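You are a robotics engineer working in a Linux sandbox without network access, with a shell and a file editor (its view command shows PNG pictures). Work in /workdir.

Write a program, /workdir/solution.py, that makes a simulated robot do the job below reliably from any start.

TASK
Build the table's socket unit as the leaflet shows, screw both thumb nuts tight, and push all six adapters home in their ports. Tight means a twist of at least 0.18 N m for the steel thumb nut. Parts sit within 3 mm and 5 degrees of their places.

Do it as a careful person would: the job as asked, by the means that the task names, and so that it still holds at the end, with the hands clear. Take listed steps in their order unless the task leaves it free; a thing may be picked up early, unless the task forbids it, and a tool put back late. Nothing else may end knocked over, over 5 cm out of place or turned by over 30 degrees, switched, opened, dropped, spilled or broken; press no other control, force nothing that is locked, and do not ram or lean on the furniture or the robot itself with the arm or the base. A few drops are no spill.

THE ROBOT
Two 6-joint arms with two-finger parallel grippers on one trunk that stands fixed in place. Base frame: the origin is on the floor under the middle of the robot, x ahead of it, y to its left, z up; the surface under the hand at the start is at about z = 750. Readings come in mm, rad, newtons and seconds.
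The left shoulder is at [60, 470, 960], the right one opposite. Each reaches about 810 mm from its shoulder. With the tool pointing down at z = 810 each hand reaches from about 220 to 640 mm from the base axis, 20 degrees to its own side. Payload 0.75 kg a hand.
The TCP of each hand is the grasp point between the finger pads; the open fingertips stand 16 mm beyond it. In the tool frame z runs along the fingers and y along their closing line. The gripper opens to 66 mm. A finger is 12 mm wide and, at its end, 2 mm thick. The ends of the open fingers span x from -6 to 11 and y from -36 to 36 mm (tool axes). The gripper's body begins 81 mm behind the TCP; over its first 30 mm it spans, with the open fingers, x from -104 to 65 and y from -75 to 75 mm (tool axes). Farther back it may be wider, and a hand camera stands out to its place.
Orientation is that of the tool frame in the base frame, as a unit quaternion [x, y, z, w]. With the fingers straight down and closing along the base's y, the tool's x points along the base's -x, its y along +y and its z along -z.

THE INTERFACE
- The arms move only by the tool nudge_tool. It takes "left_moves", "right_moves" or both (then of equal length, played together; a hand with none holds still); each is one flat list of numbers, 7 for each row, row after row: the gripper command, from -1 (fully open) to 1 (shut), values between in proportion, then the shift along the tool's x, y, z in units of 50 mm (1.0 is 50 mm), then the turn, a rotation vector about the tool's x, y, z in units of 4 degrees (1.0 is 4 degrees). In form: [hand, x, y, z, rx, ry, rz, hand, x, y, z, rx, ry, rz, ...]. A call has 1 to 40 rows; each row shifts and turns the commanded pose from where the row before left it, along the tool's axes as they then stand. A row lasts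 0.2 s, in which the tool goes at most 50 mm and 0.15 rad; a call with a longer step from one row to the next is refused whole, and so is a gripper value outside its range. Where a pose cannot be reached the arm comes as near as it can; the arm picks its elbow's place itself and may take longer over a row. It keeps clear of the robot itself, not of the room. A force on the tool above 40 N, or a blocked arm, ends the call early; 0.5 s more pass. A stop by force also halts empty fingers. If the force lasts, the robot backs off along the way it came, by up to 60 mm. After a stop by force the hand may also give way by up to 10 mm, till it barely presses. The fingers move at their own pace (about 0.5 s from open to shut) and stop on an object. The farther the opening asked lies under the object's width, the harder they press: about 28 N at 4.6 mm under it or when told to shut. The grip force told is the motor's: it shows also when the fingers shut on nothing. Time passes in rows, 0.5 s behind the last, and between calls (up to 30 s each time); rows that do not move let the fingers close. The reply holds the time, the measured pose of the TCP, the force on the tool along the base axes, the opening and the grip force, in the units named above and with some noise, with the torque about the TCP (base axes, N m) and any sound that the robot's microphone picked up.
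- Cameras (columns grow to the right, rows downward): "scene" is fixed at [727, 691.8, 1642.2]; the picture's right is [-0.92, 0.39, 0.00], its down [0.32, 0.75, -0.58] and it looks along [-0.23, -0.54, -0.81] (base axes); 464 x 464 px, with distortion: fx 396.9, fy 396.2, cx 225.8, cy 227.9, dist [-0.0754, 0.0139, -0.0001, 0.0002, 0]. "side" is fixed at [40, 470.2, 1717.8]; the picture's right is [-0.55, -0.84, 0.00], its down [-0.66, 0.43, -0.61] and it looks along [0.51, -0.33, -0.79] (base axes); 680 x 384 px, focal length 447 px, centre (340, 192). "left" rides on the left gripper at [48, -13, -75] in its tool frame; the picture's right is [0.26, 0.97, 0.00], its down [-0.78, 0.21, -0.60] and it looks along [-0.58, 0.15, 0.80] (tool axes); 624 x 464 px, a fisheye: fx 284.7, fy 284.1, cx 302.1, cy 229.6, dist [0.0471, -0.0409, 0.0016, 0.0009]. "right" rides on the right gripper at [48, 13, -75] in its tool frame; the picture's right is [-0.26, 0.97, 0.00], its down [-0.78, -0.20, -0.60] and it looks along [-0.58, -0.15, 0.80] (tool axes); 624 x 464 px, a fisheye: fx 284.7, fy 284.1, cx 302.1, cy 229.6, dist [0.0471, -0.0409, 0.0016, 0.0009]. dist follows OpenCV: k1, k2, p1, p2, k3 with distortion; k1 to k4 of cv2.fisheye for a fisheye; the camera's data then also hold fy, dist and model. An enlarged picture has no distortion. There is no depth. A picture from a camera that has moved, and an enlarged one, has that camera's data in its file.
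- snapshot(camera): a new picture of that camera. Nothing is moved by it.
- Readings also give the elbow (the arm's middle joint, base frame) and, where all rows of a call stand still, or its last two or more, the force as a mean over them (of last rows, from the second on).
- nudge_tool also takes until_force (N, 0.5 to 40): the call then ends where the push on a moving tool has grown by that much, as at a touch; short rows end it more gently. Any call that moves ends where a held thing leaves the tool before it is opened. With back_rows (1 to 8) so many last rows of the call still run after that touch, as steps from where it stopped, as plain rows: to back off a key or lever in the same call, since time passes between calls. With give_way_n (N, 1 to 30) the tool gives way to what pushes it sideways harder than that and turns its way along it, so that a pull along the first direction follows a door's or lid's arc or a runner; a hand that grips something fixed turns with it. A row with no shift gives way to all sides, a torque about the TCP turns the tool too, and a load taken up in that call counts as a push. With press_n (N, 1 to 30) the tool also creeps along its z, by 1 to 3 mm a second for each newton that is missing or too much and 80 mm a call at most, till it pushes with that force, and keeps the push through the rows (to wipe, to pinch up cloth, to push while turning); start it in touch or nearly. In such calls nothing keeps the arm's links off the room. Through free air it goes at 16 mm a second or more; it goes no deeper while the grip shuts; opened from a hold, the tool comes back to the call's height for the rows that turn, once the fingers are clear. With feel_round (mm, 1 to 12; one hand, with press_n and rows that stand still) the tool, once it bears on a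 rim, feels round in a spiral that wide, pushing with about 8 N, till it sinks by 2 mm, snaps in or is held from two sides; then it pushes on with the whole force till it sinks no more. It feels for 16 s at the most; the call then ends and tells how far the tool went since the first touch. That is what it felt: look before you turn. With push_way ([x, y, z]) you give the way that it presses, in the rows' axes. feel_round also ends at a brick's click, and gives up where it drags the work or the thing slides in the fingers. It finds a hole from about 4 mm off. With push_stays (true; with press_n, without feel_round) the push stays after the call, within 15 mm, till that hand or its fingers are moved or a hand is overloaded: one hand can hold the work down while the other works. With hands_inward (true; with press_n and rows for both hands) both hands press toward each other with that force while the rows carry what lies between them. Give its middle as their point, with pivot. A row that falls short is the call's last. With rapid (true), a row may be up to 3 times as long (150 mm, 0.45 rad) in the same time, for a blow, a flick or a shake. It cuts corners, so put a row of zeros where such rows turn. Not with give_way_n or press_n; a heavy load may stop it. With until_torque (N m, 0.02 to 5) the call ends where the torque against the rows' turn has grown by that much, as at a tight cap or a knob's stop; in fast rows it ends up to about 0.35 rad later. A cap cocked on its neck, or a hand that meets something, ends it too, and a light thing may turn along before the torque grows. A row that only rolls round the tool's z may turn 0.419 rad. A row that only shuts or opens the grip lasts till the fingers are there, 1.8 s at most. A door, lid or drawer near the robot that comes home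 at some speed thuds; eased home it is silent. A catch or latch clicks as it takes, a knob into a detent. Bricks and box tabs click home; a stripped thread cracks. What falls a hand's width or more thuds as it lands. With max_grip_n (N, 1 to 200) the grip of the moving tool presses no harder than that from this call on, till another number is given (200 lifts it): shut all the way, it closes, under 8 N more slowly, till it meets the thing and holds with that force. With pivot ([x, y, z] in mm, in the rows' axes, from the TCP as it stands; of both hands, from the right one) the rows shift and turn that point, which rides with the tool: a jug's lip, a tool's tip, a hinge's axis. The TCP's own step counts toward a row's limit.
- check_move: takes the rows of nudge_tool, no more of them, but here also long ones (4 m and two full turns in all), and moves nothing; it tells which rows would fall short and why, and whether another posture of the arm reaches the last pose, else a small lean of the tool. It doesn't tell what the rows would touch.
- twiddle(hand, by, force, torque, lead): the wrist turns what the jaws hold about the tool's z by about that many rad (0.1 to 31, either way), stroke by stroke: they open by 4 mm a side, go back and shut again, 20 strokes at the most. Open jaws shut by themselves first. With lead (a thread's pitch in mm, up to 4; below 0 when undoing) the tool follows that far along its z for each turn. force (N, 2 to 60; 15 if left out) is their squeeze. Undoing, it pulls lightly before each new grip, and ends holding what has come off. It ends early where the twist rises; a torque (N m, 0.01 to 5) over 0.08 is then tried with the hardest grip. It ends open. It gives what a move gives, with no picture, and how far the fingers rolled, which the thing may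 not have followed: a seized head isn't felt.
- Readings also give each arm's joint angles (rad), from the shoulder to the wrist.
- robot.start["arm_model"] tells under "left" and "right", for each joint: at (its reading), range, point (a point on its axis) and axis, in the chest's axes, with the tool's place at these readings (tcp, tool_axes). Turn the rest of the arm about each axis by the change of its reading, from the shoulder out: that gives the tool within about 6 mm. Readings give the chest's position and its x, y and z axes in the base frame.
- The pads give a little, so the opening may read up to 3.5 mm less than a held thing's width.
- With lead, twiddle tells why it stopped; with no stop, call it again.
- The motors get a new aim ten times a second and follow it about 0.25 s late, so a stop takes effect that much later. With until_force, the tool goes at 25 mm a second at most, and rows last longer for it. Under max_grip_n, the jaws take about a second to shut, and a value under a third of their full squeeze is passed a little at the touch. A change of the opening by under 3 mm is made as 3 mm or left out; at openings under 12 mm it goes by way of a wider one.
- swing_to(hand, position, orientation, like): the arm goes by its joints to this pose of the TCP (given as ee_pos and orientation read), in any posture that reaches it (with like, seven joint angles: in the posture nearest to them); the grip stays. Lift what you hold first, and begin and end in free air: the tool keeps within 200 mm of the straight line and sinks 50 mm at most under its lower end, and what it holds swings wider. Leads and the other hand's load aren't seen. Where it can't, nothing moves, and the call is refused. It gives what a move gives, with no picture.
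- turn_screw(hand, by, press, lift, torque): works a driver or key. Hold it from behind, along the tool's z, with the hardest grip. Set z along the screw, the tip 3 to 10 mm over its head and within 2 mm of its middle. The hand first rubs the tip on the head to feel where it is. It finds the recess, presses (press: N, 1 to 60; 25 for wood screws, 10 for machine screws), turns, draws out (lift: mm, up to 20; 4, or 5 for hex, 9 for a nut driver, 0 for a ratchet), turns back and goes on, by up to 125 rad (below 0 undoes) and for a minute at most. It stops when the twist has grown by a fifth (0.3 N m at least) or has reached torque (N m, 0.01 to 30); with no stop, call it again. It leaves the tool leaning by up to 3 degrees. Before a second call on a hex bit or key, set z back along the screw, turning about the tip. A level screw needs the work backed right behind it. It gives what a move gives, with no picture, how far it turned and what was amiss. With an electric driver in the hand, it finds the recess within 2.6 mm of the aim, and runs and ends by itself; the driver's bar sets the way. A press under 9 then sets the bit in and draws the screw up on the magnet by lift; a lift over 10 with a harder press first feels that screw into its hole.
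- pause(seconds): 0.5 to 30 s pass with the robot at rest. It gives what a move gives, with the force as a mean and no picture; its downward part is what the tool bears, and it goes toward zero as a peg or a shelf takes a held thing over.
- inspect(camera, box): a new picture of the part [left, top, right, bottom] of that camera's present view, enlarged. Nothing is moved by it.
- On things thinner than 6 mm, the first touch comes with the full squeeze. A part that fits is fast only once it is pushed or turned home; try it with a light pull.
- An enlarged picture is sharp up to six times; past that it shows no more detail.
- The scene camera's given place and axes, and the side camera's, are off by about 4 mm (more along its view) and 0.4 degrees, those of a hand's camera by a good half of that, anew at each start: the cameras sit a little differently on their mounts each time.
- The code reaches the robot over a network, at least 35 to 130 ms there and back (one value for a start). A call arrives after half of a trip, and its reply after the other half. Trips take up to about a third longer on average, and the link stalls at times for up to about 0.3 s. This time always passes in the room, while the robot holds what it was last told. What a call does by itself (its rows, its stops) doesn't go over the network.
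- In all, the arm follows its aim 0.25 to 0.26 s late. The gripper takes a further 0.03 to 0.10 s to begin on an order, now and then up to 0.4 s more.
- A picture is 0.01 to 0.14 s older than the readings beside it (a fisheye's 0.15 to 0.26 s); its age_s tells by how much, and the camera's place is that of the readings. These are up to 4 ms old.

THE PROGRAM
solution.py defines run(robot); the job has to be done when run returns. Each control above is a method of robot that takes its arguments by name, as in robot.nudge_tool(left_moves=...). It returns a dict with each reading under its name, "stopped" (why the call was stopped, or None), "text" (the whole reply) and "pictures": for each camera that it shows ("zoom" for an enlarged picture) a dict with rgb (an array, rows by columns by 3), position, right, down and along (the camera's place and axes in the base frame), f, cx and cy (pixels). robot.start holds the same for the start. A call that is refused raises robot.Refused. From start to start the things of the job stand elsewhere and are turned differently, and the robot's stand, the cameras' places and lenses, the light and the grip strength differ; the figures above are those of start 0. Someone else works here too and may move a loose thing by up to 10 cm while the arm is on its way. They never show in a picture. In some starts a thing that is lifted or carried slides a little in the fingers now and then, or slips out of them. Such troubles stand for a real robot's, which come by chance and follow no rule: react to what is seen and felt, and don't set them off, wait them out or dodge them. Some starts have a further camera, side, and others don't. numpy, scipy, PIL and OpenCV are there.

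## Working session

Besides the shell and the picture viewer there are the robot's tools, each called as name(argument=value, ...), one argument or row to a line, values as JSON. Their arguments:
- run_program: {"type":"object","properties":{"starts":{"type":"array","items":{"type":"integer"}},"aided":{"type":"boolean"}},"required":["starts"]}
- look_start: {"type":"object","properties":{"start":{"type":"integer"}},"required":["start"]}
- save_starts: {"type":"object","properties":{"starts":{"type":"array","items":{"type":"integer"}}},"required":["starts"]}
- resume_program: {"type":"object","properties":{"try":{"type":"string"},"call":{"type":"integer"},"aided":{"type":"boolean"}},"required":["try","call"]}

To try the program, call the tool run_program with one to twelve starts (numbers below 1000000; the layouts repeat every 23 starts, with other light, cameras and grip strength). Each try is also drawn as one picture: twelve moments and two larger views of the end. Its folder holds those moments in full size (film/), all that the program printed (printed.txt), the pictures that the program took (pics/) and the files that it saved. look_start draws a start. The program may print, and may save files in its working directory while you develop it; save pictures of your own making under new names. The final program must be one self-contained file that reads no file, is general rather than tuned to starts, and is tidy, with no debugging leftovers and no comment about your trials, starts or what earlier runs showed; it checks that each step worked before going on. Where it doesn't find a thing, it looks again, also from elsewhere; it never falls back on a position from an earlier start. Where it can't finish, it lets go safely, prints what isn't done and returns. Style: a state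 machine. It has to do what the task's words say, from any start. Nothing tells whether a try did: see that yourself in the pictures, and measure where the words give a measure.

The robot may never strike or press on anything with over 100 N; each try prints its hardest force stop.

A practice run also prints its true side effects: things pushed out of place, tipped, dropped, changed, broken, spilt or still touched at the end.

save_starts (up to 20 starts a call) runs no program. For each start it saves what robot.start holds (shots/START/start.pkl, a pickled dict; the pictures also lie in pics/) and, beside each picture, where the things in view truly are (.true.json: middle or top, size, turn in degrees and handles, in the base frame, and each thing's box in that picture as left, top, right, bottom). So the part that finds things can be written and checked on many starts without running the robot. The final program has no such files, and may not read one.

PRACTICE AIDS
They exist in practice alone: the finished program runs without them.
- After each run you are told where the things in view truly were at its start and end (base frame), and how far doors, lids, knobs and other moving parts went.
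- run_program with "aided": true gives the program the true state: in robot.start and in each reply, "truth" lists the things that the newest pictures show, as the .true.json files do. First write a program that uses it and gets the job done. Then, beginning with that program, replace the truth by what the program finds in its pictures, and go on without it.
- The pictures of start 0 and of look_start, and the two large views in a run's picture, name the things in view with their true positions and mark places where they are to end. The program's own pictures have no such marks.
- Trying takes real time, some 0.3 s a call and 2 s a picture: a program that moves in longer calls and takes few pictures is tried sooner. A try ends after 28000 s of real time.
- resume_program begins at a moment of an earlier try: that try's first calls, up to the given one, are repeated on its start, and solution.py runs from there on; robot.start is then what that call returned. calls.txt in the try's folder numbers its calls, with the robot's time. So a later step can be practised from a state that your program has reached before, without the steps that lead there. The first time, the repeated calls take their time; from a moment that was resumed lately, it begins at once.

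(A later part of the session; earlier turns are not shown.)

```bash
cd /workdir && cat src/40_arm.py
```

```text
# ---------------------------------------------------------------- the arms

TABLE_Z = 750.0
UPPER_ARM, UPPER_BEND, FOREARM, HAND = np.hypot(60, 300), np.arctan2(60, 300), 300.0, 199.7
JOINT_LOW = np.array([-1.7, -1.2, 0.50, -2.2, 0.18, -2.9])
JOINT_HIGH = np.array([2.2, 1.205, 2.60, 2.2, 2.10, 2.9])
SAG = np.array([0, -41e-6, -25e-6, 0, 0, 0])
FRICTION = np.array([1.0, 12.0, 4.5, 2.5, 3.5, 4.5]) / 1000
STIFFNESS = np.array([80.0, 260.0, 260.0, 70.0, 100.0, 30.0]) * 1000
FULL_OPENING = 66.0


def hand_pointing(yaw, tilt=0.0):
    """The tool with its -x toward yaw, and its fingers tilted that way from straight down."""
    return turn(Z, yaw) @ turn(Y, -tilt) @ frame(np.diag([-1.0, 1.0, -1.0]))


class Arm:
    """One arm: its geometry, its readings, the errors learnt so far, and what it was last told."""

    def __init__(self, name, start):
        self.name = name
        self.side = 1 if name == "left" else -1
        self.shoulder = np.array([60.0, 470.0 * self.side, 960.0])
        self.signs = np.array([-self.side, 1, 1, -self.side, 1, -self.side])
        self.offsets, self.mount_error = np.zeros(6), np.zeros(6)
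        self.slack = np.array([-FRICTION, FRICTION])
        self.read(start)
        self.camera = Picture(start["pictures"][name])
        self.told_mount = inverse(self.told) @ self.camera.told_pose
        self.aim, self.aim_joints, self.ways = self.told, self.readings, np.ones(6, int)
        self.aim_known = False
        self.grip = -1.0
        self.load = self.grasp = self.load_in_view = None

    def read(self, reply):
        name = self.name
        self.told = frame(Rotation.from_quat(reply[name + "_orientation"]).as_matrix(), reply[name + "_ee_pos"])
        coarse = np.delete(np.array(reply[name + "_joint angles"], float), 2)
        self.readings = coarse + np.clip(np.nan_to_num(self.joints_for(self.told) - coarse), -0.001, 0.001)
        self.opening, self.squeeze = reply[name + "_width"], reply[name + "_grasp_force"]
        self.force = np.array(reply.get(name + "_mean force", reply[name + "_wrist_force"]))
        self.torque = np.array(reply[name + "_wrist_torque"])

    def chain(self, joints):
        """The tool's pose, a point on each joint's axis, and the axes."""
        angles = joints * self.signs
        waist = rot(Z * angles[0])
        upper = waist @ rot(Y * angles[1])
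        fore = upper @ rot(Y * angles[2])
        rolled = fore @ rot(Z * angles[3])
        hand = rolled @ rot(Y * angles[4])
        elbow = self.shoulder + upper @ (60, 0, 300)
        wrist = elbow + FOREARM * fore[:, 2]
        tool = frame(hand @ rot(Z * angles[5]), wrist + HAND * hand[:, 2])
        axes = np.array([Z, waist[:, 1], waist[:, 1], fore[:, 2], rolled[:, 1], hand[:, 2]]) * self.signs[:, None]
        return tool, np.array([self.shoulder, self.shoulder, elbow, wrist, wrist, wrist]), axes

    def pose_at(self, joints):
        return self.chain(joints)[0]

    def twists(self, joints):
        """How the hand moves with each joint, as columns in the room's axes."""
        _, points, axes = self.chain(joints)
        return np.r_[axes.T, np.cross(points, axes).T]

    def joints_for(self, poses):
        """The joint angles for one tool pose or a stack of them; not a number out of reach."""
        wrist = poses[..., :3, 3] - HAND * poses[..., :3, 2] - self.shoulder
        waist, out = np.arctan2(wrist[..., 1], wrist[..., 0]), np.hypot(wrist[..., 0], wrist[..., 1])
        cosine = ((wrist ** 2).sum(-1) - UPPER_ARM ** 2 - FOREARM ** 2) / (2 * UPPER_ARM * FOREARM)
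        bend = np.arccos(np.where(np.abs(cosine) <= 1, cosine, np.nan))
        upper = np.arctan2(out, wrist[..., 2]) - np.arctan2(FOREARM * np.sin(bend), UPPER_ARM + FOREARM * cosine)
        c, s, cw, sw = np.cos(upper + bend), np.sin(upper + bend), np.cos(waist), np.sin(waist)
        fore = np.array([[c * cw, c * sw, -s], [-sw, cw, 0 * s], [s * cw, s * sw, c]])
        m = np.einsum("ij...,...jk->ik...", fore, poses[..., :3, :3])
        angles = [waist, upper - UPPER_BEND, bend + UPPER_BEND, np.arctan2(m[1, 2], m[0, 2]),
                  np.arccos(np.clip(m[2, 2], -1, 1)), np.arctan2(m[2, 1], -m[2, 0])]
        return np.stack(angles, -1) * self.signs

    def room_left(self, poses):
        """How far, in radians, the joints stay inside their working ranges; below 0 out of them."""
        readings = self.joints_for(poses) - self.offsets
        return np.nan_to_num(np.minimum(readings - JOINT_LOW, JOINT_HIGH - readings), nan=-1.0).min(-1)

    def correction(self, readings):
        """Takes poses as the robot tells them to where they truly are."""
        return self.pose_at(readings + self.offsets) @ inverse(self.pose_at(readings))

    @property
    def joints(self):
        return self.readings + self.offsets

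    @property
    def tool(self):
        return self.correction(self.readings) @ self.told

    @property
    def mount(self):
        return self.told_mount @ small_move(self.mount_error)

    def sag(self, joints):
        tool, points, axes = self.chain(joints)
        return SAG * (np.cross(apply(tool, (0, 0, -100)) - points, -Z) * axes).sum(1)

    def lead(self, joints, ways):
        """How far the motors' aim has to lie from the angles at which the joints are to come to rest."""
        return self.sag(joints) + self.slack[ways, np.arange(6)] - self.offsets

    def bend(self, joints, force, point):
        """How much farther the aim has to lie for the hand to push with a force at a point of the room."""
        return self.twists(joints).T @ np.r_[np.cross(point, force), force] / STIFFNESS

    def learn_slack(self, which):
        miss = np.clip(self.aim_joints - self.joints - self.lead(self.joints, self.ways), -0.02, 0.02) * which
        self.slack += 0.25 * miss
        self.slack[self.ways, np.arange(6)] += 0.3 * miss

        """Sets the opening for the rows to come; an opening of 0 grips."""
        self.grip = float(np.clip(1 - 2 * opening / FULL_OPENING, -1, 1))


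class Calibration:
    """Learns the joints' offsets, the cameras' seats and the housing's place from sightings of the housing."""

    PRIOR = np.r_[rad([1.2, 1.2, 1.2, 2.5, 2.5, 2.5]), rad([0.3] * 3), 1.5, 1.5, 3.0]
    UNEXPLAINED = 0.12, 0.4

    def __init__(self, arms):
        self.arms = arms
        self.sightings = []
        self.housing = self.first_housing = None
        self.housing_prior = np.r_[rad([0.02, 0.02, 6.0]), 40.0, 40.0, 0.2]
        self.covariance = np.diag(np.r_[self.PRIOR, self.PRIOR, self.housing_prior] ** 2)

    def _camera(self, arm, readings, told_camera):
        """A hand camera's pose, and how it depends on the unknowns."""
        pose = arm.correction(readings) @ told_camera @ small_move(arm.mount_error)
        slope = np.zeros((6, 30))
        first = 12 * self.arms.index(arm)
        slope[:, first:first + 12] = np.c_[arm.twists(readings + arm.offsets), adjoint(pose)]
        return pose, slope

    def _against_housing(self, slope):
        return slope - np.c_[np.zeros((6, 24)), adjoint(self.housing)]

    def place(self, picture):
        """Sets where a hand camera's picture was taken from, and how sure that is."""
        picture.pose, slope = self._camera(picture.arm, picture.readings, picture.told_pose)
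        rest = spread(picture.pose, *self.UNEXPLAINED)
        picture.doubt = slope @ self.covariance @ slope.T + rest
        if self.housing is not None:
            slope = self._against_housing(slope)
            picture.housing_doubt = slope @ self.covariance @ slope.T + rest

    def gain(self, arm, joints):
        """How much a sighting from these joint angles would tell."""
        readings = joints - arm.offsets
        camera, slope = self._camera(arm, readings, arm.pose_at(readings) @ arm.told_mount)
        slope, noise = self._against_housing(slope), spread(camera, *self.UNEXPLAINED)
        return np.linalg.slogdet(np.eye(6) + slope @ self.covariance @ slope.T @ np.linalg.inv(noise))[1] / 2

    def guess_housing(self, pose):
        self.housing = self.first_housing = pose

    def add(self, picture, fit):
        outward = adjoint(picture.pose)
        information = outward.T @ fit.evidence @ outward + 1e-6 * np.eye(6)
        noise = np.linalg.inv(information) + spread(np.eye(4), *self.UNEXPLAINED)
        self.sightings.append((picture.arm, picture.readings, picture.told_pose,
                               inverse(picture.pose) @ fit.pose, np.linalg.inv(noise)))
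        for _ in range(3):
            self._improve()
        self.place(picture)

    def _improve(self):
        weights = np.r_[self.PRIOR, self.PRIOR, self.housing_prior] ** -2.0
        state = np.concatenate([np.r_[arm.offsets, arm.mount_error] for arm in self.arms]
                               + [twist_of(inverse(self.first_housing) @ self.housing)])
        normal, pull = np.diag(weights), -weights * state
        for index, (arm, readings, told_camera, seen, information) in enumerate(self.sightings):
            camera, slope = self._camera(arm, readings, told_camera)
            slope = adjoint(inverse(camera)) @ self._against_housing(slope)
            miss = twist_of(inverse(camera) @ self.housing @ inverse(seen))
            newest = index == len(self.sightings) - 1
            trust = 1.0 if newest and index < 8 else 1 / (1 + miss @ information @ miss / 40)
            normal += trust * slope.T @ information @ slope
            pull += trust * slope.T @ information @ miss
        self.covariance = np.linalg.inv(normal)
        step = self.covariance @ pull
        for arm, part in zip(self.arms, (step[:12], step[12:24])):
            arm.offsets, arm.mount_error = arm.offsets + part[:6], arm.mount_error + part[6:]
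        self.housing = self.housing @ small_move(step[24:])


class Blocked(Exception):
    """A move was stopped or couldn't be made."""


def eased(count):
    """Parts of a way, one for each row, that begin and end gently."""
    speeds = np.minimum(np.minimum(np.arange(1, count + 1), np.arange(count, 0, -1)) / 2.5, 1.0)
    return np.cumsum(speeds) / speeds.sum()


def row_count(mm, radians, speed, spin):
    need = max(mm / speed, radians / spin)
    return int(np.ceil(need + 1.7)) if need > 1.2 else 1 + int(need > 0.4) + int(need > 0.8)


class Rig:
    """Moves the arms and takes the pictures. Poses are true ones, as far as the calibration knows."""

    def __init__(self, robot):
        self.robot = robot
        self.reply = robot.start
        self.sounds = []
        self.left, self.right = self.arms = [Arm(name, robot.start) for name in ("left", "right")]
        self.calibration = Calibration(self.arms)

    def call(self, control, **arguments):
        try:
            self.reply = getattr(self.robot, control)(**arguments)
        except self.robot.Refused as refusal:
            raise Blocked(f"{control} was refused: {refusal}") from refusal
        for arm in self.arms:
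            if arm.name + "_ee_pos" in self.reply:
                arm.read(self.reply)
            if arm.name + " hand out of reach" in self.reply["text"]:
                arm.aim_known = False
        if self.reply.get("heard"):
            self.sounds.append(str(self.reply["heard"]))
        return self.reply

    def picture(self, arm, points=None, widest=200):
        """A picture from a hand's camera; if points are given, enlarged round them."""
        if points is None:
            data = self.call("snapshot", camera=arm.name)["pictures"][arm.name]
        else:
            pixels = arm.camera.project(apply(inverse(arm.tool @ arm.mount), points))
            low, high = pixels.min(0), pixels.max(0)
            half = np.clip((high - low).max() / 2 + 14, 54, widest)
            middle = np.clip((low + high) / 2, half, arm.camera.size - half)
            box = [int(v) for v in (*middle - half, *middle + half)]
            data = self.call("inspect", camera=arm.name, box=box)["pictures"]["zoom"]
        picture = Picture(data)
        picture.arm, picture.readings = arm, arm.readings
        picture.blockers = [planes_in(inverse(arm.mount), planes) for planes in finger_solids(arm.opening)]
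        self.calibration.place(picture)
        return picture

    def sync(self, arm, joints=None):
        """Gives the arm an absolute aim, so that rows start from a known one. Without joints it rests where it is."""
        joints = arm.joints if joints is None else joints
        aim_joints = joints - arm.offsets + arm.sag(joints) + arm.slack.mean(0)
        aim = arm.pose_at(aim_joints)
        self.call("swing_to", hand=arm.name, position=aim[:3, 3].tolist(),
                  orientation=Rotation.from_matrix(aim[:3, :3]).as_quat().tolist(),
                  like=np.insert(aim_joints, 2, 0).tolist())
        arm.aim, arm.aim_joints, arm.aim_known = aim, aim_joints, not self.reply["stopped"]

    @staticmethod
    def rows_through(arm, aims):
        """Rows that lead the arm's aim through these joint angles."""
        rows = []
        for joints in aims:
            pose = arm.pose_at(joints)
            step = inverse(arm.aim) @ pose
            count = int(max(norm(step[:3, 3]) / 49, norm(rotvec(step)) / 0.147)) + 1
            for k in range(count):
                part = inverse(between(np.eye(4), step, k / count)) @ between(np.eye(4), step, (k + 1) / count)
                rows.append([arm.grip, *part[:3, 3] / 50, *rotvec(part) / rad(4)])
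            arm.aim, arm.aim_joints = pose, joints
        return rows

    def play(self, arm, rows, rest=0, **options):
        """Plays rows, then some that stand still. Returns why they were stopped, if they were."""
        rows = rows + [[arm.grip] + [0.0] * 6] * rest
        for first in range(0, len(rows), 40):
            moves = {arm.name + "_moves": np.ravel(rows[first:first + 40]).tolist()}
            if self.call("nudge_tool", **moves, **options)["stopped"]:
                arm.aim_known = False
                break
        return self.reply["stopped"]

    def follow(self, arm, path, rest=0, free=True, push=0.0, **options):
        """Takes the arm along a path of joint angles, with a lead against weight and friction.

        free tells that it is to end in touch with nothing; push is a downward force to keep up."""
        if not arm.aim_known:
            self.sync(arm)
        aims, first = [], arm.joints
        last = first
        for joints in path:
            turned = np.abs(joints - last) > 0.0015
            arm.ways = np.where(turned, joints > last, arm.ways).astype(int)
            last = np.where(turned, joints, last)
            aims.append(joints + arm.lead(joints, arm.ways) + arm.bend(joints, -push * Z, arm.pose_at(joints)[:3, 3]))
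        stopped = self.play(arm, self.rows_through(arm, aims), rest, **options)
        if stopped and free:
            raise Blocked(stopped)
        if free and arm.aim_known:
            arm.learn_slack(np.abs(path[-1] - first) > 0.003)
        return stopped

    @staticmethod
    def line(arm, start, goal, speed=30.0, spin=0.1):
        """The joint angles along a straight way of the tool."""
        step = inverse(start) @ goal
        parts = eased(row_count(norm(step[:3, 3]), norm(rotvec(step)), speed, spin))
        path = arm.joints_for(np.array([between(start, goal, part) for part in parts]))
        if np.isnan(path).any() or np.abs(np.diff(np.r_[[arm.joints_for(start)], path], axis=0)).max() > 1.0:
            raise Blocked("a straight way is out of reach")
        return list(path)

    @staticmethod
    def sweep(arm, start, goal):
        """The joint angles along an even turn of all joints."""
        poses = [arm.pose_at(start + (goal - start) * part) for part in np.linspace(0, 1, 7)]
        steps = [inverse(a) @ b for a, b in zip(poses, poses[1:])]
        mm, radians = max(norm(step[:3, 3]) for step in steps), max(norm(rotvec(step)) for step in steps)
        return [start + (goal - start) * part for part in eased(row_count(6 * mm, 6 * radians, 46, 0.138))]

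    def glide(self, arm, goal, speed=30.0, rest=0, free=True):
        return self.follow(arm, self.line(arm, arm.tool, goal, speed), rest, free)

    def press(self, arm, goal, newtons, point, count=4):
        """Aims so that the tool, once it is in the goal, pushes straight down through a point of the room."""
        if not arm.aim_known:
            self.sync(arm)
        joints, lower = arm.joints_for(np.array([goal, moved(goal, -Z)]))
        if np.isnan(joints + lower).any():
            raise Blocked("a push is out of reach")
        arm.ways = np.where(np.abs(lower - joints) > 2e-4, lower > joints, arm.ways).astype(int)
        aim = joints + arm.lead(joints, arm.ways) + arm.bend(joints, -newtons * Z, point)
        aims = [arm.aim_joints + (aim - arm.aim_joints) * (k + 1) / count for k in range(count)]
        return self.play(arm, self.rows_through(arm, aims), 2)

    def feel(self, arm, newtons, radius):
        """Lowers the tool till it bears, and feels round for a way in."""
        self.play(arm, [], 2, press_n=newtons, feel_round=radius, push_way=(-arm.told[2, :3]).tolist())
        arm.aim_known = False

    def set_opening(self, arm, opening):
        arm.set_grip(opening)
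        self.play(arm, [], 1)
```

```bash
cd /workdir && cat src/50_room.py src/55_things.py src/60_plan.py
```

```text
# ---------------------------------------------------------------- keeping clear of things

def grid(low, high, step):
    axes = [np.linspace(a, b, int(np.ceil((b - a) / step)) + 1) for a, b in zip(low, high)]
    return np.array(list(itertools.product(*axes)))


def balls_filling(low, high, radius):
    """Rows (x, y, z, radius) of balls that line a box from inside."""
    low, high = np.add(low, 0.8 * radius), np.subtract(high, 0.8 * radius)
    points = grid(low, np.maximum(low, high), 1.3 * radius)
    points = points[(np.isclose(points, low) | np.isclose(points, np.maximum(low, high))).any(1)]
    return np.c_[points, np.full(len(points), radius)]


def finger_balls():
    """One finger, its y counted outward from half the opening."""
    levels = [16, -39, -50, -60, -81]
    outline = np.array([(-5.5, 6.5, 0, 2.5), (-20, 19, 3, 20), (-24, 28, 5.5, 23), (-25, 29, 6, 23), (-19, 19, 7, 23)])
    balls = []
    for z in (15, 12, 9, 6, 2, -2, -7, -12, -18, -25, -33, -42, -52, -63, -74):
        x0, x1, y0, y1 = (np.interp(-z, -np.array(levels), column) for column in outline.T)
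        radius = (y1 - y0) / 2
        for x in np.linspace(x0 + radius, x1 - radius, int(np.ceil((x1 - x0) / max(1.5 * radius, 3.5)))):
            balls.append((x, (y0 + y1) / 2, z, radius))
    return np.array(balls)


FINGER_BALLS = finger_balls()
BODY_BALLS = np.concatenate([
    balls_filling((-28, -75, -105), (28, 75, -81), 10), balls_filling((43, -26, -98), (66, 26, -69), 8),
    balls_filling((-116, -32, -138), (-62, 32, -83), 12), balls_filling((-70, -30, -150), (50, 30, -95), 20),
    balls_filling((-45, -50, -235), (45, 50, -105), 28)])


def hand_balls(opening):
    finger = FINGER_BALLS + (0, opening / 2, 0, 0)
    return np.concatenate([finger, finger * (1, -1, 1, 1), BODY_BALLS])


def box_balls(pose, low, high, radius=3.0):
    balls = balls_filling(low, high, min(radius, 0.5 * np.subtract(high, low).min()))
    return np.c_[apply(pose, balls[:, :3]), balls[:, 3]]


class Obstacles:
    """Boxes, each given as (pose, low corner, high corner), and the table top."""

    def __init__(self, boxes, table=True):
        self.table = table
        self.halves = [np.subtract(high, low) / 2 for _, low, high in boxes]
        self.inward = [inverse(pose @ shift(*np.add(low, high) / 2)) for pose, low, high in boxes]

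    def gaps(self, poses, balls, enough=30.0):
        """For each pose, the least gap between the balls that ride with it and any obstacle, up to enough."""
        poses = np.reshape(poses, (-1, 4, 4))
        points = balls[:, :3] @ poses[:, :3, :3].transpose(0, 2, 1) + poses[:, None, :3, 3]
        radii = np.broadcast_to(balls[:, 3], points.shape[:2])
        lowest = points[..., 2] - radii
        gaps = np.minimum(lowest.min(1) - TABLE_Z, enough) if self.table else np.full(len(poses), enough)
        owner = np.broadcast_to(np.arange(len(poses))[:, None], radii.shape).ravel()
        points, radii, lowest = points.reshape(-1, 3), radii.ravel(), lowest.ravel()
        for inward, half in zip(self.inward, self.halves):
            top = inverse(inward)[2, 3] + np.abs(inward[:3, 2]) @ half
            near = np.nonzero(lowest < top + enough)[0]
            beyond = np.abs(apply(inward, points[near])) - half
            close = beyond.max(1) < enough + radii[near]
            beyond, near = beyond[close], near[close]
            distance = np.linalg.norm(np.maximum(beyond, 0), axis=1) + np.minimum(beyond.max(1), 0)
            np.minimum.at(gaps, owner[near], distance - radii[near])
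        return gaps


def route(arm, start, goal, obstacles, balls, margin=14.0):
    """Joint angles to pass through from start to goal, keeping the balls clear of the obstacles."""
    end_gaps = obstacles.gaps([arm.pose_at(start), arm.pose_at(goal)], balls)

    def clear(a, b):
        count = int(np.abs(b - a) @ (30, 30, 25, 10, 12, 8)) + 3
        poses = np.array([arm.pose_at(a + (b - a) * part) for part in np.linspace(0, 1, count)])
        need = np.full(count, margin)
        for end, gap in zip((start, goal), end_gaps):
            away = np.linalg.norm(poses[:, :3, 3] - arm.pose_at(end)[:3, 3], axis=1)
            need = np.minimum(need, gap - 1 + 0.1 * away)
        return (obstacles.gaps(poses, balls) >= need).all()

    def raised(joints, amount):
        return np.maximum(joints - amount * np.array([0, 1.0, -0.35, 0, -0.5, 0]), JOINT_LOW)

    def drawn_in(joints):
        return np.r_[joints[0], 0.0, 1.55, 0.0, 1.45, joints[5]]

    ways = [[]]
    for amount in (0.1, 0.2, 0.35):
        ways += [[raised((start + goal) / 2, amount)], [raised(start, amount), raised(goal, amount)]]
    for amount in (0.1, 0.25):
        ways.append([raised(start, amount), drawn_in(start), drawn_in(goal), raised(goal, amount)])
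    for way in ways:
        stops = [start, *way, goal]
        if all(clear(a, b) for a, b in zip(stops, stops[1:])):
            return stops
    raise Blocked("no clear way was found")


VIEW_TURNS = np.array([hand_pointing(rad(yaw), rad(tilt)) @ turn(X, rad(lean))
                       for yaw in range(0, 360, 15) for tilt in range(-55, 46, 10) for lean in (-20, 0, 20)])


def viewpoints(arm, target, distance, upward=0.15):
    """Tool poses within reach from which the camera has the target a little above its middle."""
    cameras = VIEW_TURNS @ arm.mount
    ways = unit(cameras[:, :3, 2] - upward * cameras[:, :3, 1])
    cameras[:, :3, 3] = target - distance * ways
    poses = cameras @ inverse(arm.mount)
    keep = arm.room_left(poses) > 0.05
    return poses[keep], ways[keep]


def effort(start, joints):
    """About how many seconds it takes to go from the joint angles start to others."""
    return np.linalg.norm((joints - start) * (2.6, 2.4, 1.9, 1.4, 1.4, 1.4), axis=-1)


def first_clear(poses, costs, obstacles, balls, margin):
    """The cheapest of the poses that keeps the margin, or None."""
    order = np.argsort(costs)
    order = order[np.isfinite(costs[order])]
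    for first in range(0, len(order), 12):
        batch = order[first:first + 12]
        good = batch[obstacles.gaps(poses[batch], balls, margin + 1) >= margin]
        if len(good):
            return poses[good[0]]
    return None
# ---------------------------------------------------------------- the parts, and ways to hold them

PAD = 10.0
HALF_TURN = turn(Z, np.pi)
UPRIGHT, ON_FRONT, ON_BACK = np.eye(4), turn(X, np.pi / 2), turn(X, -np.pi / 2)
ON_LEFT, ON_RIGHT, UPSIDE_DOWN = turn(Y, np.pi / 2), turn(Y, -np.pi / 2), turn(X, np.pi)
Grasp = namedtuple("Grasp", "pose width cost")
Grasp.__doc__ = "The tool's pose in a part's axes, the width between the fingers, and how poor a hold it is."


def pinch(point, yaw, tilt):
    """The tool with its pads on a point of a part."""
    return shift(*point) @ hand_pointing(rad(yaw), rad(tilt)) @ shift(z=-PAD)


def module_grasps(colour):
    return [Grasp(pinch((0, 0, 25.5), yaw, tilt), MODULE_DEPTH if yaw % 180 == 0 else MODULE_WIDTH[colour],
                  (min(abs(tilt), 65) / 45) ** 2)
            for yaw, tilt in itertools.product((0, 90, 180, 270), range(-180, 180, 5))]


def plug_grasps(colour):
    width, depth, height, _ = PLUGS[colour]
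    grasps = []
    for yaw, tilt, part in itertools.product((0, 90, 180, 270), range(-130, 131, 5), (0.5, 0.72)):
        thin, pose = yaw % 180 == 0, pinch((0, 0, part * height), yaw, tilt)
        cost = (min(abs(tilt), 65) / 55) ** 2 + 0.3 * (part > 0.6) + 0.2 * (not thin)
        if abs(tilt) <= 65 or not thin:
            grasps.append(Grasp(pose, depth if thin else width, cost))
        if not thin and part == 0.5 and abs(tilt) >= 30 and depth < 20:
            grasps.append(Grasp(shift(y=(depth / 2 - 10) * np.sign(pose[1, 2])) @ pose, width, cost + 1))
    if colour in CHARGERS:
        for face, yaw, tilt in itertools.product((ON_FRONT, ON_BACK), (0, 180), range(-50, 51, 5)):
            pose = shift(z=height / 2) @ inverse(face) @ pinch((0, 0, 7.5), yaw, tilt)
            grasps.append(Grasp(pose, height, 3 + (tilt / 45) ** 2))
    return grasps


def nut_grasps():
    return [Grasp(pinch((0, 0, 11), yaw, tilt), 2 * NUT_RADIUS, (min(abs(tilt), 60) / 40) ** 2)
            for yaw, tilt in itertools.product(range(0, 360, 15), (0, *range(-50, 51, 20), -130, -90, 90, 130))]


def hood_grasps():
    """Across both sides, or by one rim with a finger in a window."""
    rim, grasps = HOOD_Y - HOOD_RIM / 2, []
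    for yaw, tilt in itertools.product((0, 180), range(-55, 56, 5)):
        grasps.append(Grasp(pinch((0, 0, 12), yaw, tilt), 2 * HOOD_Y, (tilt / 45) ** 2))
        for x, y in itertools.product((-22, -16, 16), (-rim, rim)):
            grasps.append(Grasp(pinch((x, y, 15), yaw, tilt), HOOD_RIM, 2 + (tilt / 45) ** 2 + (x / 20) ** 2))
    return grasps


def hood_pieces():
    """The hood's sides, rims and ribs, as boxes."""
    roof, inner = HOOD_TOP - HOOD_ROOF, HOOD_Y - HOOD_RIM
    edges = [-HOOD_X, *(x + side * (MODULE_WIDTH[colour] / 2 - 1) for colour, x in BAYS.items() for side in (-1, 1)), HOOD_X]
    pieces = [((left, -inner, roof), (right, inner, HOOD_TOP)) for left, right in zip(edges[::2], edges[1::2])]
    for near, far in ((-HOOD_Y, -inner), (inner, HOOD_Y)):
        pieces.append(((-HOOD_X, near, 0), (HOOD_X, far, HOOD_TOP)))
    return pieces


class Part:
    """One thing to be built in. Its pose is None till it is found; its seats are given in the housing's axes."""

    def __init__(self, kind, colour, shape, grasps, seats):
        self.kind, self.colour, self.shape, self.grasps, self.seats = kind, colour, shape, grasps, seats
        self.name = f"{colour} {kind}"
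        self.boxes = list(shape.boxes)
        if kind == "plug":
            width, depth, _, tip = PLUGS[colour]
            self.boxes.append((np.array([-0.35 * width, -0.2 * depth, -tip]), np.array([0.35 * width, 0.2 * depth, 0])))
        self.pieces = hood_pieces() if kind == "hood" else [] if kind == "nut" else shape.boxes
        self.corners = np.concatenate([box_corners(low, high) for low, high in self.boxes])
        self.middle = (shape.boxes[0][0] + shape.boxes[-1][1]) / 2
        self.radius = np.linalg.norm(self.corners - self.middle, axis=1).max()
        self.balls = np.concatenate([box_balls(np.eye(4), low, high, 7.0 if kind == "hood" else 4.0)
                                     for low, high in self.boxes])
        self.pose = None
        self.done = False

    def placed_boxes(self):
        return [(self.pose, low, high) for low, high in self.boxes]

    def solids(self):
        return [planes_in(self.pose, planes) for planes in self.shape.solids]

    def resting(self, face, x, y, yaw, level=TABLE_Z):
        """The part's pose as it lies on one of its faces with its middle over a point."""
        pose = turn(Z, yaw) @ face @ shift(*-self.middle)
        return moved(pose, (x, y, level - apply(pose, self.corners)[:, 2].min()))

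    def turned(self, pose, axis, angle):
        """The pose turned about the part's middle, round an axis of the room."""
        middle = apply(pose, self.middle)
        return shift(*middle) @ turn(axis, angle) @ shift(*-middle) @ pose


def all_parts():
    """The parts in the leaflet's order."""
    def either_way(x, z):
        return [shift(x, 0, z), shift(x, 0, z) @ HALF_TURN]

    def any_way(x, z):
        return [shift(x, 0, z) @ turn(Z, rad(yaw)) for yaw in range(0, 360, 30)]

    return ([Part("module", colour, module_shape(colour), module_grasps(colour), either_way(x, BAY_FLOOR))
             for colour, x in BAYS.items()]
            + [Part("hood", "grey", hood_shape(), hood_grasps(), [shift(z=ROOF_TOP - HOOD_TOP)])]
            + [Part("nut", place, nut_shape(), nut_grasps(), any_way(x, ROOF_TOP))
               for place, x in (("right", STUD_X), ("left", -STUD_X))]
            + [Part("plug", colour, plug_shape(colour), plug_grasps(colour), either_way(BAYS[colour], BAY_FLOOR + MODULE_TOP))
               for colour in PLUGS])
# ---------------------------------------------------------------- planning how a part gets to its place

HOVER, LIFT = 50.0, 45.0
Step = namedtuple("Step", "arm grasp source goal last")
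Step.__doc__ = """One carry: the arm and its grasp, the part's pose once the fingers have shut on it,
its pose afterwards, and whether that is its final place."""


def ways_in_and_out(tools):
    """For each tool pose: itself, backed off along the fingers, and lifted."""
    backed = [tools @ shift(z=-distance) for distance in (0, 12, 28, HOVER)]
    lifted = [shift(z=height) @ tools for height in (15, LIFT)]
    return np.stack(backed + lifted, 1)


def finger_room(obstacles, own, tool, width, leaving=False):
    """The best play for each finger beside a part, and the gap that the hand then has on its way.

    A hand that is only leaving the part needs less play."""
    bonus = 3.0 * leaving
    poses = ways_in_and_out(tool[None])[0]
    lifted = obstacles.gaps(poses[4:], hand_balls(width), 12).min()
    best = (-np.inf, 0.0)
    for play in (11.0, 7.0, 4.0, 1.5):
        if min(play + bonus, lifted) > best[0]:
            balls = hand_balls(min(width + 2 * play, FULL_OPENING))
            near = min(play, own.gaps(poses[:3], balls, 12).min()) + bonus
            best = max(best, (min(obstacles.gaps(poses[:4], balls, 12).min(), near, lifted), play))
    return best[1], best[0]


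def own_obstacle(part, pose):
    return Obstacles([(pose, low, high) for low, high in part.pieces], table=False)


class Stance:
    """What each grasp costs an arm on a part in one pose. Gaps are worked out when they are asked for."""

    def __init__(self, arm, grasps, pose, obstacles, own, seated=False, extra=0.0):
        self.arm, self.grasps, self.pose, self.obstacles, self.own, self.seated = arm, grasps, pose, obstacles, own, seated
        self.tools = pose @ np.array([grasp.pose for grasp in grasps])
        slope = np.degrees(np.arccos(np.clip(-self.tools[:, 2, 2], -1, 1)))
        room = np.full(len(grasps), -1.0)
        room[slope < 66] = arm.room_left(ways_in_and_out(self.tools[slope < 66])).min(1)
        self.costs = np.where(room > 0, extra + 1.5 * np.exp(-np.abs(room) / 0.1) + (slope / 60) ** 4, np.inf)
        self.checked = ~np.isfinite(self.costs)

    def check(self, index):
        """Adds the cost of a tight gap; tells whether that had been done before."""
        if self.checked[index]:
            return True
        _, gap = finger_room(self.obstacles, self.own, self.tools[index], self.grasps[index].width, self.seated)
        gap += 1.5 * self.seated
        self.costs[index] += 6 * np.exp(-gap / 1.5) if gap > 0.6 else np.inf
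        self.checked[index] = True
        return False


def twisted_poses(part):
    """Poses into which shutting fingers can turn a part, each with its cost."""
    if part.kind == "nut":
        return [(part.pose, 0.0)]
    if part.kind == "hood":
        rims = [shift(0, side * (HOOD_Y - HOOD_RIM / 2), HOOD_TOP - 3) for side in (-1, 1)]
        return [(part.pose, 0.0)] + [
            (part.pose @ rim @ turn(X, -np.sign(rim[1, 3]) * rad(angle)) @ inverse(rim), (angle / 20) ** 2)
            for rim in rims for angle in (10, 18, 25, 32)]
    return [(part.turned(part.pose, Z, rad(angle)), (angle / 11) ** 2) for angle in (0, -7, 7, -14, 14, -21, 21)]


def plan_carries(part, arms, goals, spots, obstacles, held=None, most=3):
    """The cheapest chain of carries from where the part lies to one of the goals, by way of the spots.

    If the part is in a hand already, held is that arm with its grasp."""
    grasps = part.grasps + ([held[1]] if held else [])
    own = np.array([grasp.cost for grasp in grasps])

    def place(pose, true_pose, **options):
        return [Stance(arm, grasps, pose, obstacles, own_obstacle(part, true_pose), **options) for arm in arms]

    def table(places):
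        return np.array([[stance.costs for stance in stances] for stances in places], np.float32).reshape(len(places), -1)

    if held:
        starts = [place(np.eye(4), np.eye(4))]
        for stance in starts[0]:
            stance.costs[:], stance.checked[:] = np.inf, True
        starts[0][arms.index(held[0])].costs[-1] = 0
    else:
        starts = [place(pose, part.pose, extra=cost) for pose, cost in twisted_poses(part)]
    ends = [place(goal, goal, seated=True) for goal in goals]
    stops, best = [], (np.inf, None)
    for count in range(1, most + 1):
        if best[0] < 4.0 * count + 2.0 or (count > 1 and not spots):
            break
        if count == 2:
            stops = [place(spot, spot) for spot in spots]
        layers = [starts] + [stops] * (count - 1) + [ends]
        while True:
            total, trail = np.zeros(len(starts)), []
            for k in range(count):
                picked = total[:, None] + table(layers[k])
                weights = np.tile(own, len(arms)) * (1.0 if k == count - 1 else 0.3) + 4.0
                sums = picked.min(0) + weights + table(layers[k + 1])
                total = sums.min(1)
                trail.append((sums.argmin(1), picked.argmin(0)))
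            if not total.min() < best[0]:
                break
            index, steps, sure = int(total.argmin()), [], True
            for k in reversed(range(count)):
                choice = trail[k][0][index]
                side, number = divmod(int(choice), len(grasps))
                target = layers[k + 1][index][side]
                index = trail[k][1][choice]
                source = layers[k][index][side]
                sure &= source.check(number) & target.check(number)
                steps.insert(0, Step(arms[side], grasps[number], source.pose, target.pose, k == count - 1))
            if sure:
                best = (total.min(), steps)
                break
    return best[1]
```

```bash
cd /workdir && cat src/70_bench.py src/80_hands.py src/90_job.py
```

```text
# ---------------------------------------------------------------- what stands on the table, and moving among it

PARKED = np.array([0.2, -0.3, 1.75, 0.0, 1.5, 0.3])
HOUSING_BOXES = [((-162.4, -44.8, 0), (162.4, 44.8, 3.5)), ((-153.5, -26.2, 0), (153.5, 26.2, RIM))] + [
    ((x - half, -half, 0), (x + half, half, top))
    for x in (-STUD_X, STUD_X) for half, top in ((6.5, COLLAR_TOP), (3.0, STUD_TOP))]
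HOUSING_CORNERS = box_corners((-162, -45, 0), (162, 45, RIM))
TRUNK = (np.eye(4), (-300, -330, TABLE_Z), (125, 330, 1300))
MODULE_TRAY_BOXES = [((-45, -37, 0), (135, 213, 10))]
PLUG_TRAY_BOXES = [((-45, -35, 0), (135, 135, 24.5)), ((-45, -112, 0), (135, -35, 8))] + [
    ((x - 2.5, -82.5, 0), (x + 2.5, -77.5, 20)) for x in (0, 85)]


class Trouble(Exception):
    """A step didn't work out and has to be thought over."""


class Bench:
    """Knows where things are, and takes the hands and cameras to them."""

    def __init__(self, robot):
        self.rig = Rig(robot)
        self.arms, self.calibration = self.rig.arms, self.rig.calibration
        self.parts = all_parts()
        self.housing_shape = housing_shape()
        self.fixtures = []

    @property
    def housing(self):
        return self.calibration.housing

    def part(self, colour, kind):
        return next(part for part in self.parts if (part.colour, part.kind) == (colour, kind))

    def lying(self, *skip):
        held = [arm.load for arm in self.arms]
        return [part for part in self.parts if part.pose is not None and part not in skip and part not in held]

    def fixed_boxes(self):
        return self.fixtures + [TRUNK] + [(self.housing, low, high) for low, high in HOUSING_BOXES]

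    def obstacles(self, *skip):
        return Obstacles(self.fixed_boxes() + [box for part in self.lying(*skip) for box in part.placed_boxes()])

    def solids(self, *skip):
        """What can hide a part from a camera."""
        fixed = [planes_in(pose, box_planes(np.add(low, 0.4), np.subtract(high, 0.4)))
                 for pose, low, high in self.fixed_boxes()]
        return fixed + [planes for part in self.lying(*skip) for planes in part.solids()]

    @staticmethod
    def hold(arm):
        """The pose of the held part in the tool's axes."""
        return arm.mount @ arm.load_in_view

    def balls(self, arm):
        balls = hand_balls(arm.opening)
        if arm.load is not None:
            own = arm.load.balls
            balls = np.r_[balls, np.c_[apply(self.hold(arm), own[:, :3]), own[:, 3]]]
        return balls

    def travel(self, arm, goal, rest=1):
        """Takes a hand to a pose, or to joint angles, once the other hand is out of the way."""
        for other in self.arms:
            if other is not arm and np.abs(other.joints - PARKED).max() > 0.2:
                self.swing(other, PARKED, 0)
        self.swing(arm, arm.joints_for(goal) if goal.shape == (4, 4) else goal, rest)

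    def swing(self, arm, joints, rest):
        if np.isnan(joints).any():
            raise Blocked("a pose is out of reach")
        stops = route(arm, arm.joints, joints, self.obstacles(), self.balls(arm))
        self.rig.follow(arm, [q for a, b in zip(stops, stops[1:]) for q in self.rig.sweep(arm, a, b)], rest)

    def spots(self, part):
        """Poses in which a part can be laid down on the bare table, to be taken anew."""
        obstacles, hood = self.obstacles(part), part.kind == "hood"
        places = np.array([shift(x, y, TABLE_Z + 8) for x in range(270, 421, 25) for y in range(-300, 301, 25)])
        reach = balls_filling((-45, -175, -8), (45, 175, 8), 8) if hood else np.array([(0, 0, 0, part.radius + 12)])
        obstacles.table = False
        gaps = obstacles.gaps(places, reach, 30)
        wishes = [(330, 90), (330, -90)] if hood else [(310, 0), (310, 90), (310, -90), (310, 220), (310, -220)]
        costs = [np.linalg.norm(places[:, :2, 3] - wish, axis=1) - 4 * gaps + 1e4 * (gaps < 0) for wish in wishes]
        points = {tuple(places[cost.argmin(), :2, 3]) for cost in costs if cost.min() < 5e3}
        faces = [ON_FRONT, ON_BACK] if part.kind == "plug" else [UPRIGHT]
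        if part.kind == "module" and part.pose is not None and part.pose[2, 2] < -0.5:
            faces += [ON_LEFT, ON_RIGHT]
        yaws = (-90, 90) if hood else (0,) if part.kind == "nut" else range(0, 360, 30)
        return [part.resting(face, x, y, rad(yaw)) for face in faces for x, y in sorted(points) for yaw in yaws]

    def fit_housing(self, picture, solids=()):
        """Where the housing lies as this picture sees it; the calibration learns from that."""
        solids = [*solids, *(planes for part in self.lying() for planes in part.solids())]
        fit = fit_shape(picture, self.housing_shape, self.housing, picture.housing_doubt, solids)
        if fit.support < 0.6 or fit.count < 40:
            return None
        seen = inverse(picture.pose) @ fit.pose
        self.calibration.add(picture, fit)
        return picture.pose @ seen

    def fit_part(self, picture, part, poses, reach, degrees=(1.0, 1.0, 4.0), depth=3.0, most=3):
        """The best fit of a part that lies within reach of one of the poses, which share their middle."""
        solids, middle = self.solids(part), apply(poses[0], part.middle)
        view = Overhead(picture, middle, 1.6 * part.radius + reach, part.radius / 36, solids)
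        fits = [Fit(poses[0], None, 0.0, 0, None)]
        for _, pose in view.search(part.shape, poses, reach, most):
            middle = apply(pose, part.middle)
            ray = np.r_[0, 0, 0, depth * unit(middle - picture.pose[:3, 3])]
            doubt = spread(shift(*middle), degrees, 0.03 * part.radius) + np.outer(ray, ray)
            fits.append(fit_shape(picture, part.shape, pose, doubt, solids, tries=16))
        return max(fits, key=lambda fit: fit.support)

    def look_again(self, arm, part, reach=14):
        """Fits a part near where it was, from where the hand is. Tells whether it is there."""
        corners = part.middle + (1 + reach / part.radius) * (part.corners - part.middle)
        picture = self.rig.picture(arm, apply(part.pose, corners))
        angles = (0, -2, 2) if part.kind == "hood" else (0, -10, 10)
        fit = self.fit_part(picture, part, [part.turned(part.pose, Z, rad(angle)) for angle in angles], reach)
        if fit.support > 0.5:
            part.pose = fit.pose
        return fit.support > 0.5

    def fit_load(self, picture, others=()):
        """Fits the held part, at first as if it had hardly moved in the fingers."""
        arm, best = picture.arm, None
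        pads = picture.pose @ inverse(arm.mount) @ shift(z=PAD)
        for degrees, mm, handicap in (((0.7, 2.0, 0.7), (1.5, 0.8, 1.5), 0.0), ((3.0, 12.0, 3.0), (4.0, 1.0, 4.0), 0.08)):
            for guess in (arm.load_in_view, *others):
                fit = fit_shape(picture, arm.load.shape, picture.pose @ guess, spread(pads, degrees, mm), self.solids(),
                                widest=90)
                if best is None or fit.support - handicap > best.support:
                    best = fit
            if best.support > 0.7:
                break
        if best.support > 0.45:
            arm.load_in_view = inverse(picture.pose) @ best.pose
        return best

    def load_solids(self, picture):
        return [planes_in(picture.pose @ picture.arm.load_in_view, planes) for planes in picture.arm.load.shape.solids]
# ---------------------------------------------------------------- taking parts, laying them down, fitting them in

def entry_height(part):
    """How high above its seat a part is when it first can bear on a rim."""
    if part.kind == "plug":
        return PLUGS[part.colour].tip
    return {"module": RIM - BAY_FLOOR, "hood": STUD_TOP - ROOF_TOP + HOOD_ROOF, "nut": STUD_TOP - ROOF_TOP}[part.kind]


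def planning_height(part):
    """How high above its seat the fingers need to bring a part."""
    return {"module": 2.5, "hood": 0.0, "nut": 8.0, "plug": 0.0}[part.kind]


class Hands(Bench):
    """What the hands can do with a part."""

    def take(self, part, step):
        arm, grasp, rig = step.arm, step.grasp, self.rig
        twist = inverse(part.pose) @ step.source
        obstacles = self.obstacles(part)
        play, _ = finger_room(obstacles, own_obstacle(part, part.pose), step.source @ grasp.pose, grasp.width)
        arm.set_grip(grasp.width + 2 * play)
        self.travel(arm, step.source @ grasp.pose @ shift(z=-HOVER))
        if not self.look_again(arm, part):
            part.pose = None
            raise Trouble(f"the {part.name} isn't where it was")
        tool = part.pose @ twist @ grasp.pose
        stance = Stance(arm, [grasp], part.pose @ twist, self.obstacles(part), own_obstacle(part, part.pose))
        stance.check(0)
        if not np.isfinite(stance.costs[0]):
            raise Trouble(f"the {part.name} needs another grasp")
        for distance, speed in ((22, 30), (7, 10), (0, 6)):
            rig.glide(arm, tool @ shift(z=-distance), speed)
        rig.set_opening(arm, 0)
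        if not -4.0 < arm.opening - grasp.width < 2.5 + 40 * norm(rotvec(twist)):
            rig.set_opening(arm, grasp.width + 2 * play)
            raise Trouble(f"the fingers missed the {part.name}")
        guesses = [inverse(arm.tool) @ pose for pose in (part.pose @ twist, part.pose)]
        for hold in guesses:
            hold[1, 3] -= apply(hold @ grasp.pose, (0, 0, PAD))[1]
        arm.load, arm.grasp = part, grasp
        arm.load_in_view = inverse(arm.mount) @ guesses[0]
        shut = arm.tool
        for height, speed in ((16, 8), (LIFT, 20)):
            rig.glide(arm, moved(shut, (0, 0, height)), speed, free=False)
        self.look_at_load(arm, others=[inverse(arm.mount) @ hold for hold in guesses[1:] if norm(rotvec(twist)) > 0.01])

    def check_hold(self, arm):
        if arm.opening < arm.grasp.width - 5:
            raise Trouble(f"the {arm.load.name} has left the fingers")

    def look_at_load(self, arm, others=()):
        """Finds out how the part lies in the fingers."""
        self.check_hold(arm)
        part = arm.load
        corners = part.middle + 1.25 * (part.corners - part.middle)
        picture = self.rig.picture(arm, apply(arm.tool @ self.hold(arm), corners))
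        self.fit_load(picture, others)

    def let_go(self, arm, pose):
        """Opens the fingers and backs the hand away from a part that stays in this pose."""
        part, rig = arm.load, self.rig
        tool = pose @ inverse(self.hold(arm))
        play, _ = finger_room(self.obstacles(part), Obstacles([], table=False), tool, arm.grasp.width, True)
        rig.sync(arm)
        rig.set_opening(arm, arm.opening + 1 + 2 * play)
        arm.load, part.pose = None, pose
        rig.glide(arm, moved(arm.tool @ shift(z=-20), (0, 0, 2)), 10, free=False)
        rig.glide(arm, moved(arm.tool @ shift(z=20 - HOVER), (0, 0, 5)), 20, rest=1, free=False)

    def lay_down(self, arm, spot):
        tool = spot @ inverse(self.hold(arm))
        self.travel(arm, moved(tool, (0, 0, LIFT)))
        self.rig.glide(arm, moved(tool, (0, 0, 10)), 15, free=False)
        self.check_hold(arm)
        self.rig.press(arm, moved(tool, (0, 0, -3)), 4, apply(spot, arm.load.middle), 6)
        self.let_go(arm, moved(spot, (arm.tool[:3, 3] - tool[:3, 3]) * (1, 1, 0)))

    def tool_over(self, arm, seat, height):
        return moved(seat, (0, 0, height)) @ inverse(self.hold(arm))

    def height_over(self, arm, seat):
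        return (inverse(seat) @ arm.tool @ self.hold(arm))[2, 3]

    def sight_seat(self, arm, seat):
        """Where a seat lies as the camera sees it from here."""
        self.look_at_load(arm)
        picture = self.rig.picture(arm, apply(self.housing, HOUSING_CORNERS))
        housing = self.fit_housing(picture, self.load_solids(picture))
        return (self.housing if housing is None else housing) @ seat

    def push(self, arm, seat, height, newtons, count=4):
        """Pushes the held part down toward a height over its seat; returns the height that it has got to."""
        self.rig.press(arm, self.tool_over(arm, seat, height), newtons, seat[:3, 3], count)
        self.check_hold(arm)
        return self.height_over(arm, seat)

    def sink(self, arm, seat, newtons):
        """Pushes the held part down for as long as it gives way; returns the height that it has got to."""
        height = self.height_over(arm, seat)
        for _ in range(8):
            before, height = height, self.push(arm, seat, max(height - 3, 0), newtons)
            if before - height < 0.8 or before < 3:
                break
        return height

    def start_in(self, arm, own_seat):
        """Gets the held part past the rim of its place. Returns the seat's pose in the room."""
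        part, rig = arm.load, self.rig
        entry = entry_height(part)
        self.travel(arm, self.tool_over(arm, self.housing @ own_seat, LIFT + 3))
        seat = self.housing @ own_seat
        for attempt in range(6):
            rig.glide(arm, self.tool_over(arm, seat, entry + 20), 15, free=attempt == 0)
            rig.glide(arm, self.tool_over(arm, seat, entry + 13), 6, rest=1)
            seat = self.sight_seat(arm, own_seat)
            for height in (9, 6, 3):
                rig.glide(arm, self.tool_over(arm, seat, entry + height), 4)
            rig.glide(arm, self.tool_over(arm, seat, entry - 1), 3, free=False)
            for newtons in (3, 6, 9) if part.kind == "plug" else (3,):
                if self.push(arm, seat, entry - 2, newtons) < entry - 4:
                    return seat
            rig.feel(arm, 9, 3)
            self.check_hold(arm)
            if self.height_over(arm, seat) < entry - 4:
                return seat
        raise Trouble(f"the {part.name} doesn't go in")

    def insert(self, arm, own_seat):
        part = arm.load
        self.rig.sounds.clear()
        seat = self.start_in(arm, own_seat)
        if part.kind == "plug":
            for newtons in (10, 15, 20, 25, 30):
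                if not self.rig.sounds:
                    self.sink(arm, seat, newtons)
        else:
            for _ in range(4):
                if self.sink(arm, seat, 4) < planning_height(part) + 3.5:
                    break
                self.rig.feel(arm, 9, 3)
        seat = self.sight_seat(arm, own_seat)
        self.let_go(arm, moved(seat, (0, 0, max(self.height_over(arm, seat), 0) if part.kind == "nut" else 0)))

    def stroke_for(self, nut):
        """An arm, and the longest row of its tool's poses that turns clockwise round a nut on its stud."""
        obstacles, stud = self.obstacles(nut), self.housing @ shift(*nut.seats[0][:2, 3])
        best = (-np.inf, None, None)
        for arm, tilt in itertools.product(self.arms, (0, 12, -12, 20, -20, 30, -30, 40, -40)):
            level = BAY_FLOOR + MODULE_TOP + 1.5 + (16 - PAD) * np.cos(rad(tilt)) + 5.5 * np.sin(rad(abs(tilt)))
            tools = np.array([stud @ pinch((0, 0, level), yaw, tilt) for yaw in np.arange(360, -361, -7.5)])
            good = arm.room_left(ways_in_and_out(tools)).min(1) > 0.03
            good[good] = obstacles.gaps(tools[good], hand_balls(2 * NUT_RADIUS + 8), 5) > 0
            jumps = np.r_[True, np.abs(np.diff(arm.joints_for(tools), axis=0)).max(1) > 0.5]
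            runs = np.cumsum(jumps | ~good)
            longest = good & (runs == np.bincount(runs, good).argmax())
            score = longest.sum() - 0.2 * abs(tilt)
            if longest.sum() > 6 and score > best[0]:
                best = (score, arm, tools[longest])
        if best[1] is None:
            raise Trouble(f"the {nut.name} is out of reach")
        return best[1:]

    def tighten(self, nut):
        """Turns a nut down its stud till the twist rises."""
        rig = self.rig
        arm, tools = self.stroke_for(nut)
        arm.set_grip(2 * NUT_RADIUS + 9)
        self.travel(arm, tools[0] @ shift(z=-HOVER))
        housing = self.fit_housing(rig.picture(arm, apply(self.housing, HOUSING_CORNERS)))
        if housing is not None:
            tools = housing @ inverse(self.housing) @ tools
        for distance, speed in ((22, 30), (7, 10), (0, 6)):
            rig.glide(arm, tools[0] @ shift(z=-distance), speed)
        path = list(arm.joints_for(tools))
        turned, tight = 0.0, False
        while turned < 14 * 2 * np.pi and not tight:
            rig.set_opening(arm, 0)
            if abs(arm.opening + 1.5 - 2 * NUT_RADIUS) > 3:
                break
            tight = bool(rig.follow(arm, path[1:], free=False, push=3.0, until_torque=0.3))
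            reached = np.abs(np.array(path) - arm.joints).max(1).argmin()
            turned += reached * rad(7.5)
            rig.sync(arm)
            rig.set_opening(arm, 2 * NUT_RADIUS + 9)
            if not tight:
                rig.follow(arm, path[:reached][::-1])
        rig.set_opening(arm, 2 * NUT_RADIUS + 9)
        rig.glide(arm, moved(arm.tool @ shift(z=-HOVER), (0, 0, 5)), 20, rest=1, free=False)
        return tight
# ---------------------------------------------------------------- the job, as a state machine

class Job:
    """Each state is a method that does its step and returns the name of the next state."""

    PATIENCE = 8

    def __init__(self, robot):
        self.hands = Hands(robot)
        self.part = self.step = None
        self.troubles = {}
        self.state = "survey"

    def run(self):
        while self.state != "end":
            try:
                self.state = getattr(self, self.state)()
            except (Trouble, Blocked) as trouble:
                self.state = self.note(trouble)

    def note(self, trouble):
        self.troubles.setdefault(self.part, []).append(str(trouble))
        return "recover" if len(self.troubles[self.part]) < self.PATIENCE else "give_up"

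    def choose(self):
        self.part = next((part for part in self.hands.parts if not part.done), None)
        return "finish" if self.part is None else "plan"

    def holder(self):
        return next((arm for arm in self.hands.arms if arm.load is not None), None)

    def plan(self):
        hands, part, arm, held = self.hands, self.part, self.holder(), None
        if arm is not None:
            pose = inverse(hands.hold(arm))
            slid = norm(apply(pose, (0, 0, PAD)) - apply(arm.grasp.pose, (0, 0, PAD)))
            askew = angle_between(pose[:3, 1], arm.grasp.pose[:3, 1])
            held = arm, Grasp(pose, arm.grasp.width, arm.grasp.cost + (slid / 2.5) ** 2 + (askew / rad(1.5)) ** 2)
        elif part.pose is None:
            return "find"
        goals = [moved(hands.housing @ seat, (0, 0, planning_height(part))) for seat in part.seats]
        steps = plan_carries(part, hands.arms, goals, hands.spots(part), hands.obstacles(part), held)
        if steps is None:
            raise Trouble(f"no way was found to handle the {part.name}")
        self.step = steps[0]
        return "take" if arm is None else "insert" if self.step.last else "lay_down"

    def take(self):
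        self.hands.take(self.part, self.step)
        return "plan"

    def lay_down(self):
        self.hands.lay_down(self.step.arm, self.step.goal)
        return "plan"

    def insert(self):
        goal = inverse(self.hands.housing) @ self.step.goal
        self.hands.insert(self.step.arm, min(self.part.seats, key=lambda seat: norm(seat[:3, 0] - goal[:3, 0])))
        return "check"

    def check(self):
        self.hands.look_again(self.step.arm, self.part, 6)
        if self.part.kind == "nut":
            return "tighten"
        self.part.done = True
        return "choose"

    def tighten(self):
        self.hands.tighten(self.part)
        self.part.pose = self.hands.housing @ self.part.seats[0]
        self.part.done = True
        return "choose"

    def recover(self):
        hands = self.hands
        for arm in hands.arms:
            if arm.load is not None and arm.opening < arm.grasp.width - 5:
                arm.load.pose, arm.load = None, None
            if arm.tool[2, 3] < TABLE_Z + 100:
                hands.rig.glide(arm, moved(arm.tool, (0, 0, 30)), 15, free=False)
        return "plan"

    def give_up(self):
        return "finish"

    def finish(self):
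        for arm in self.hands.arms:
            self.hands.swing(arm, PARKED, 0)
        return "end"
```

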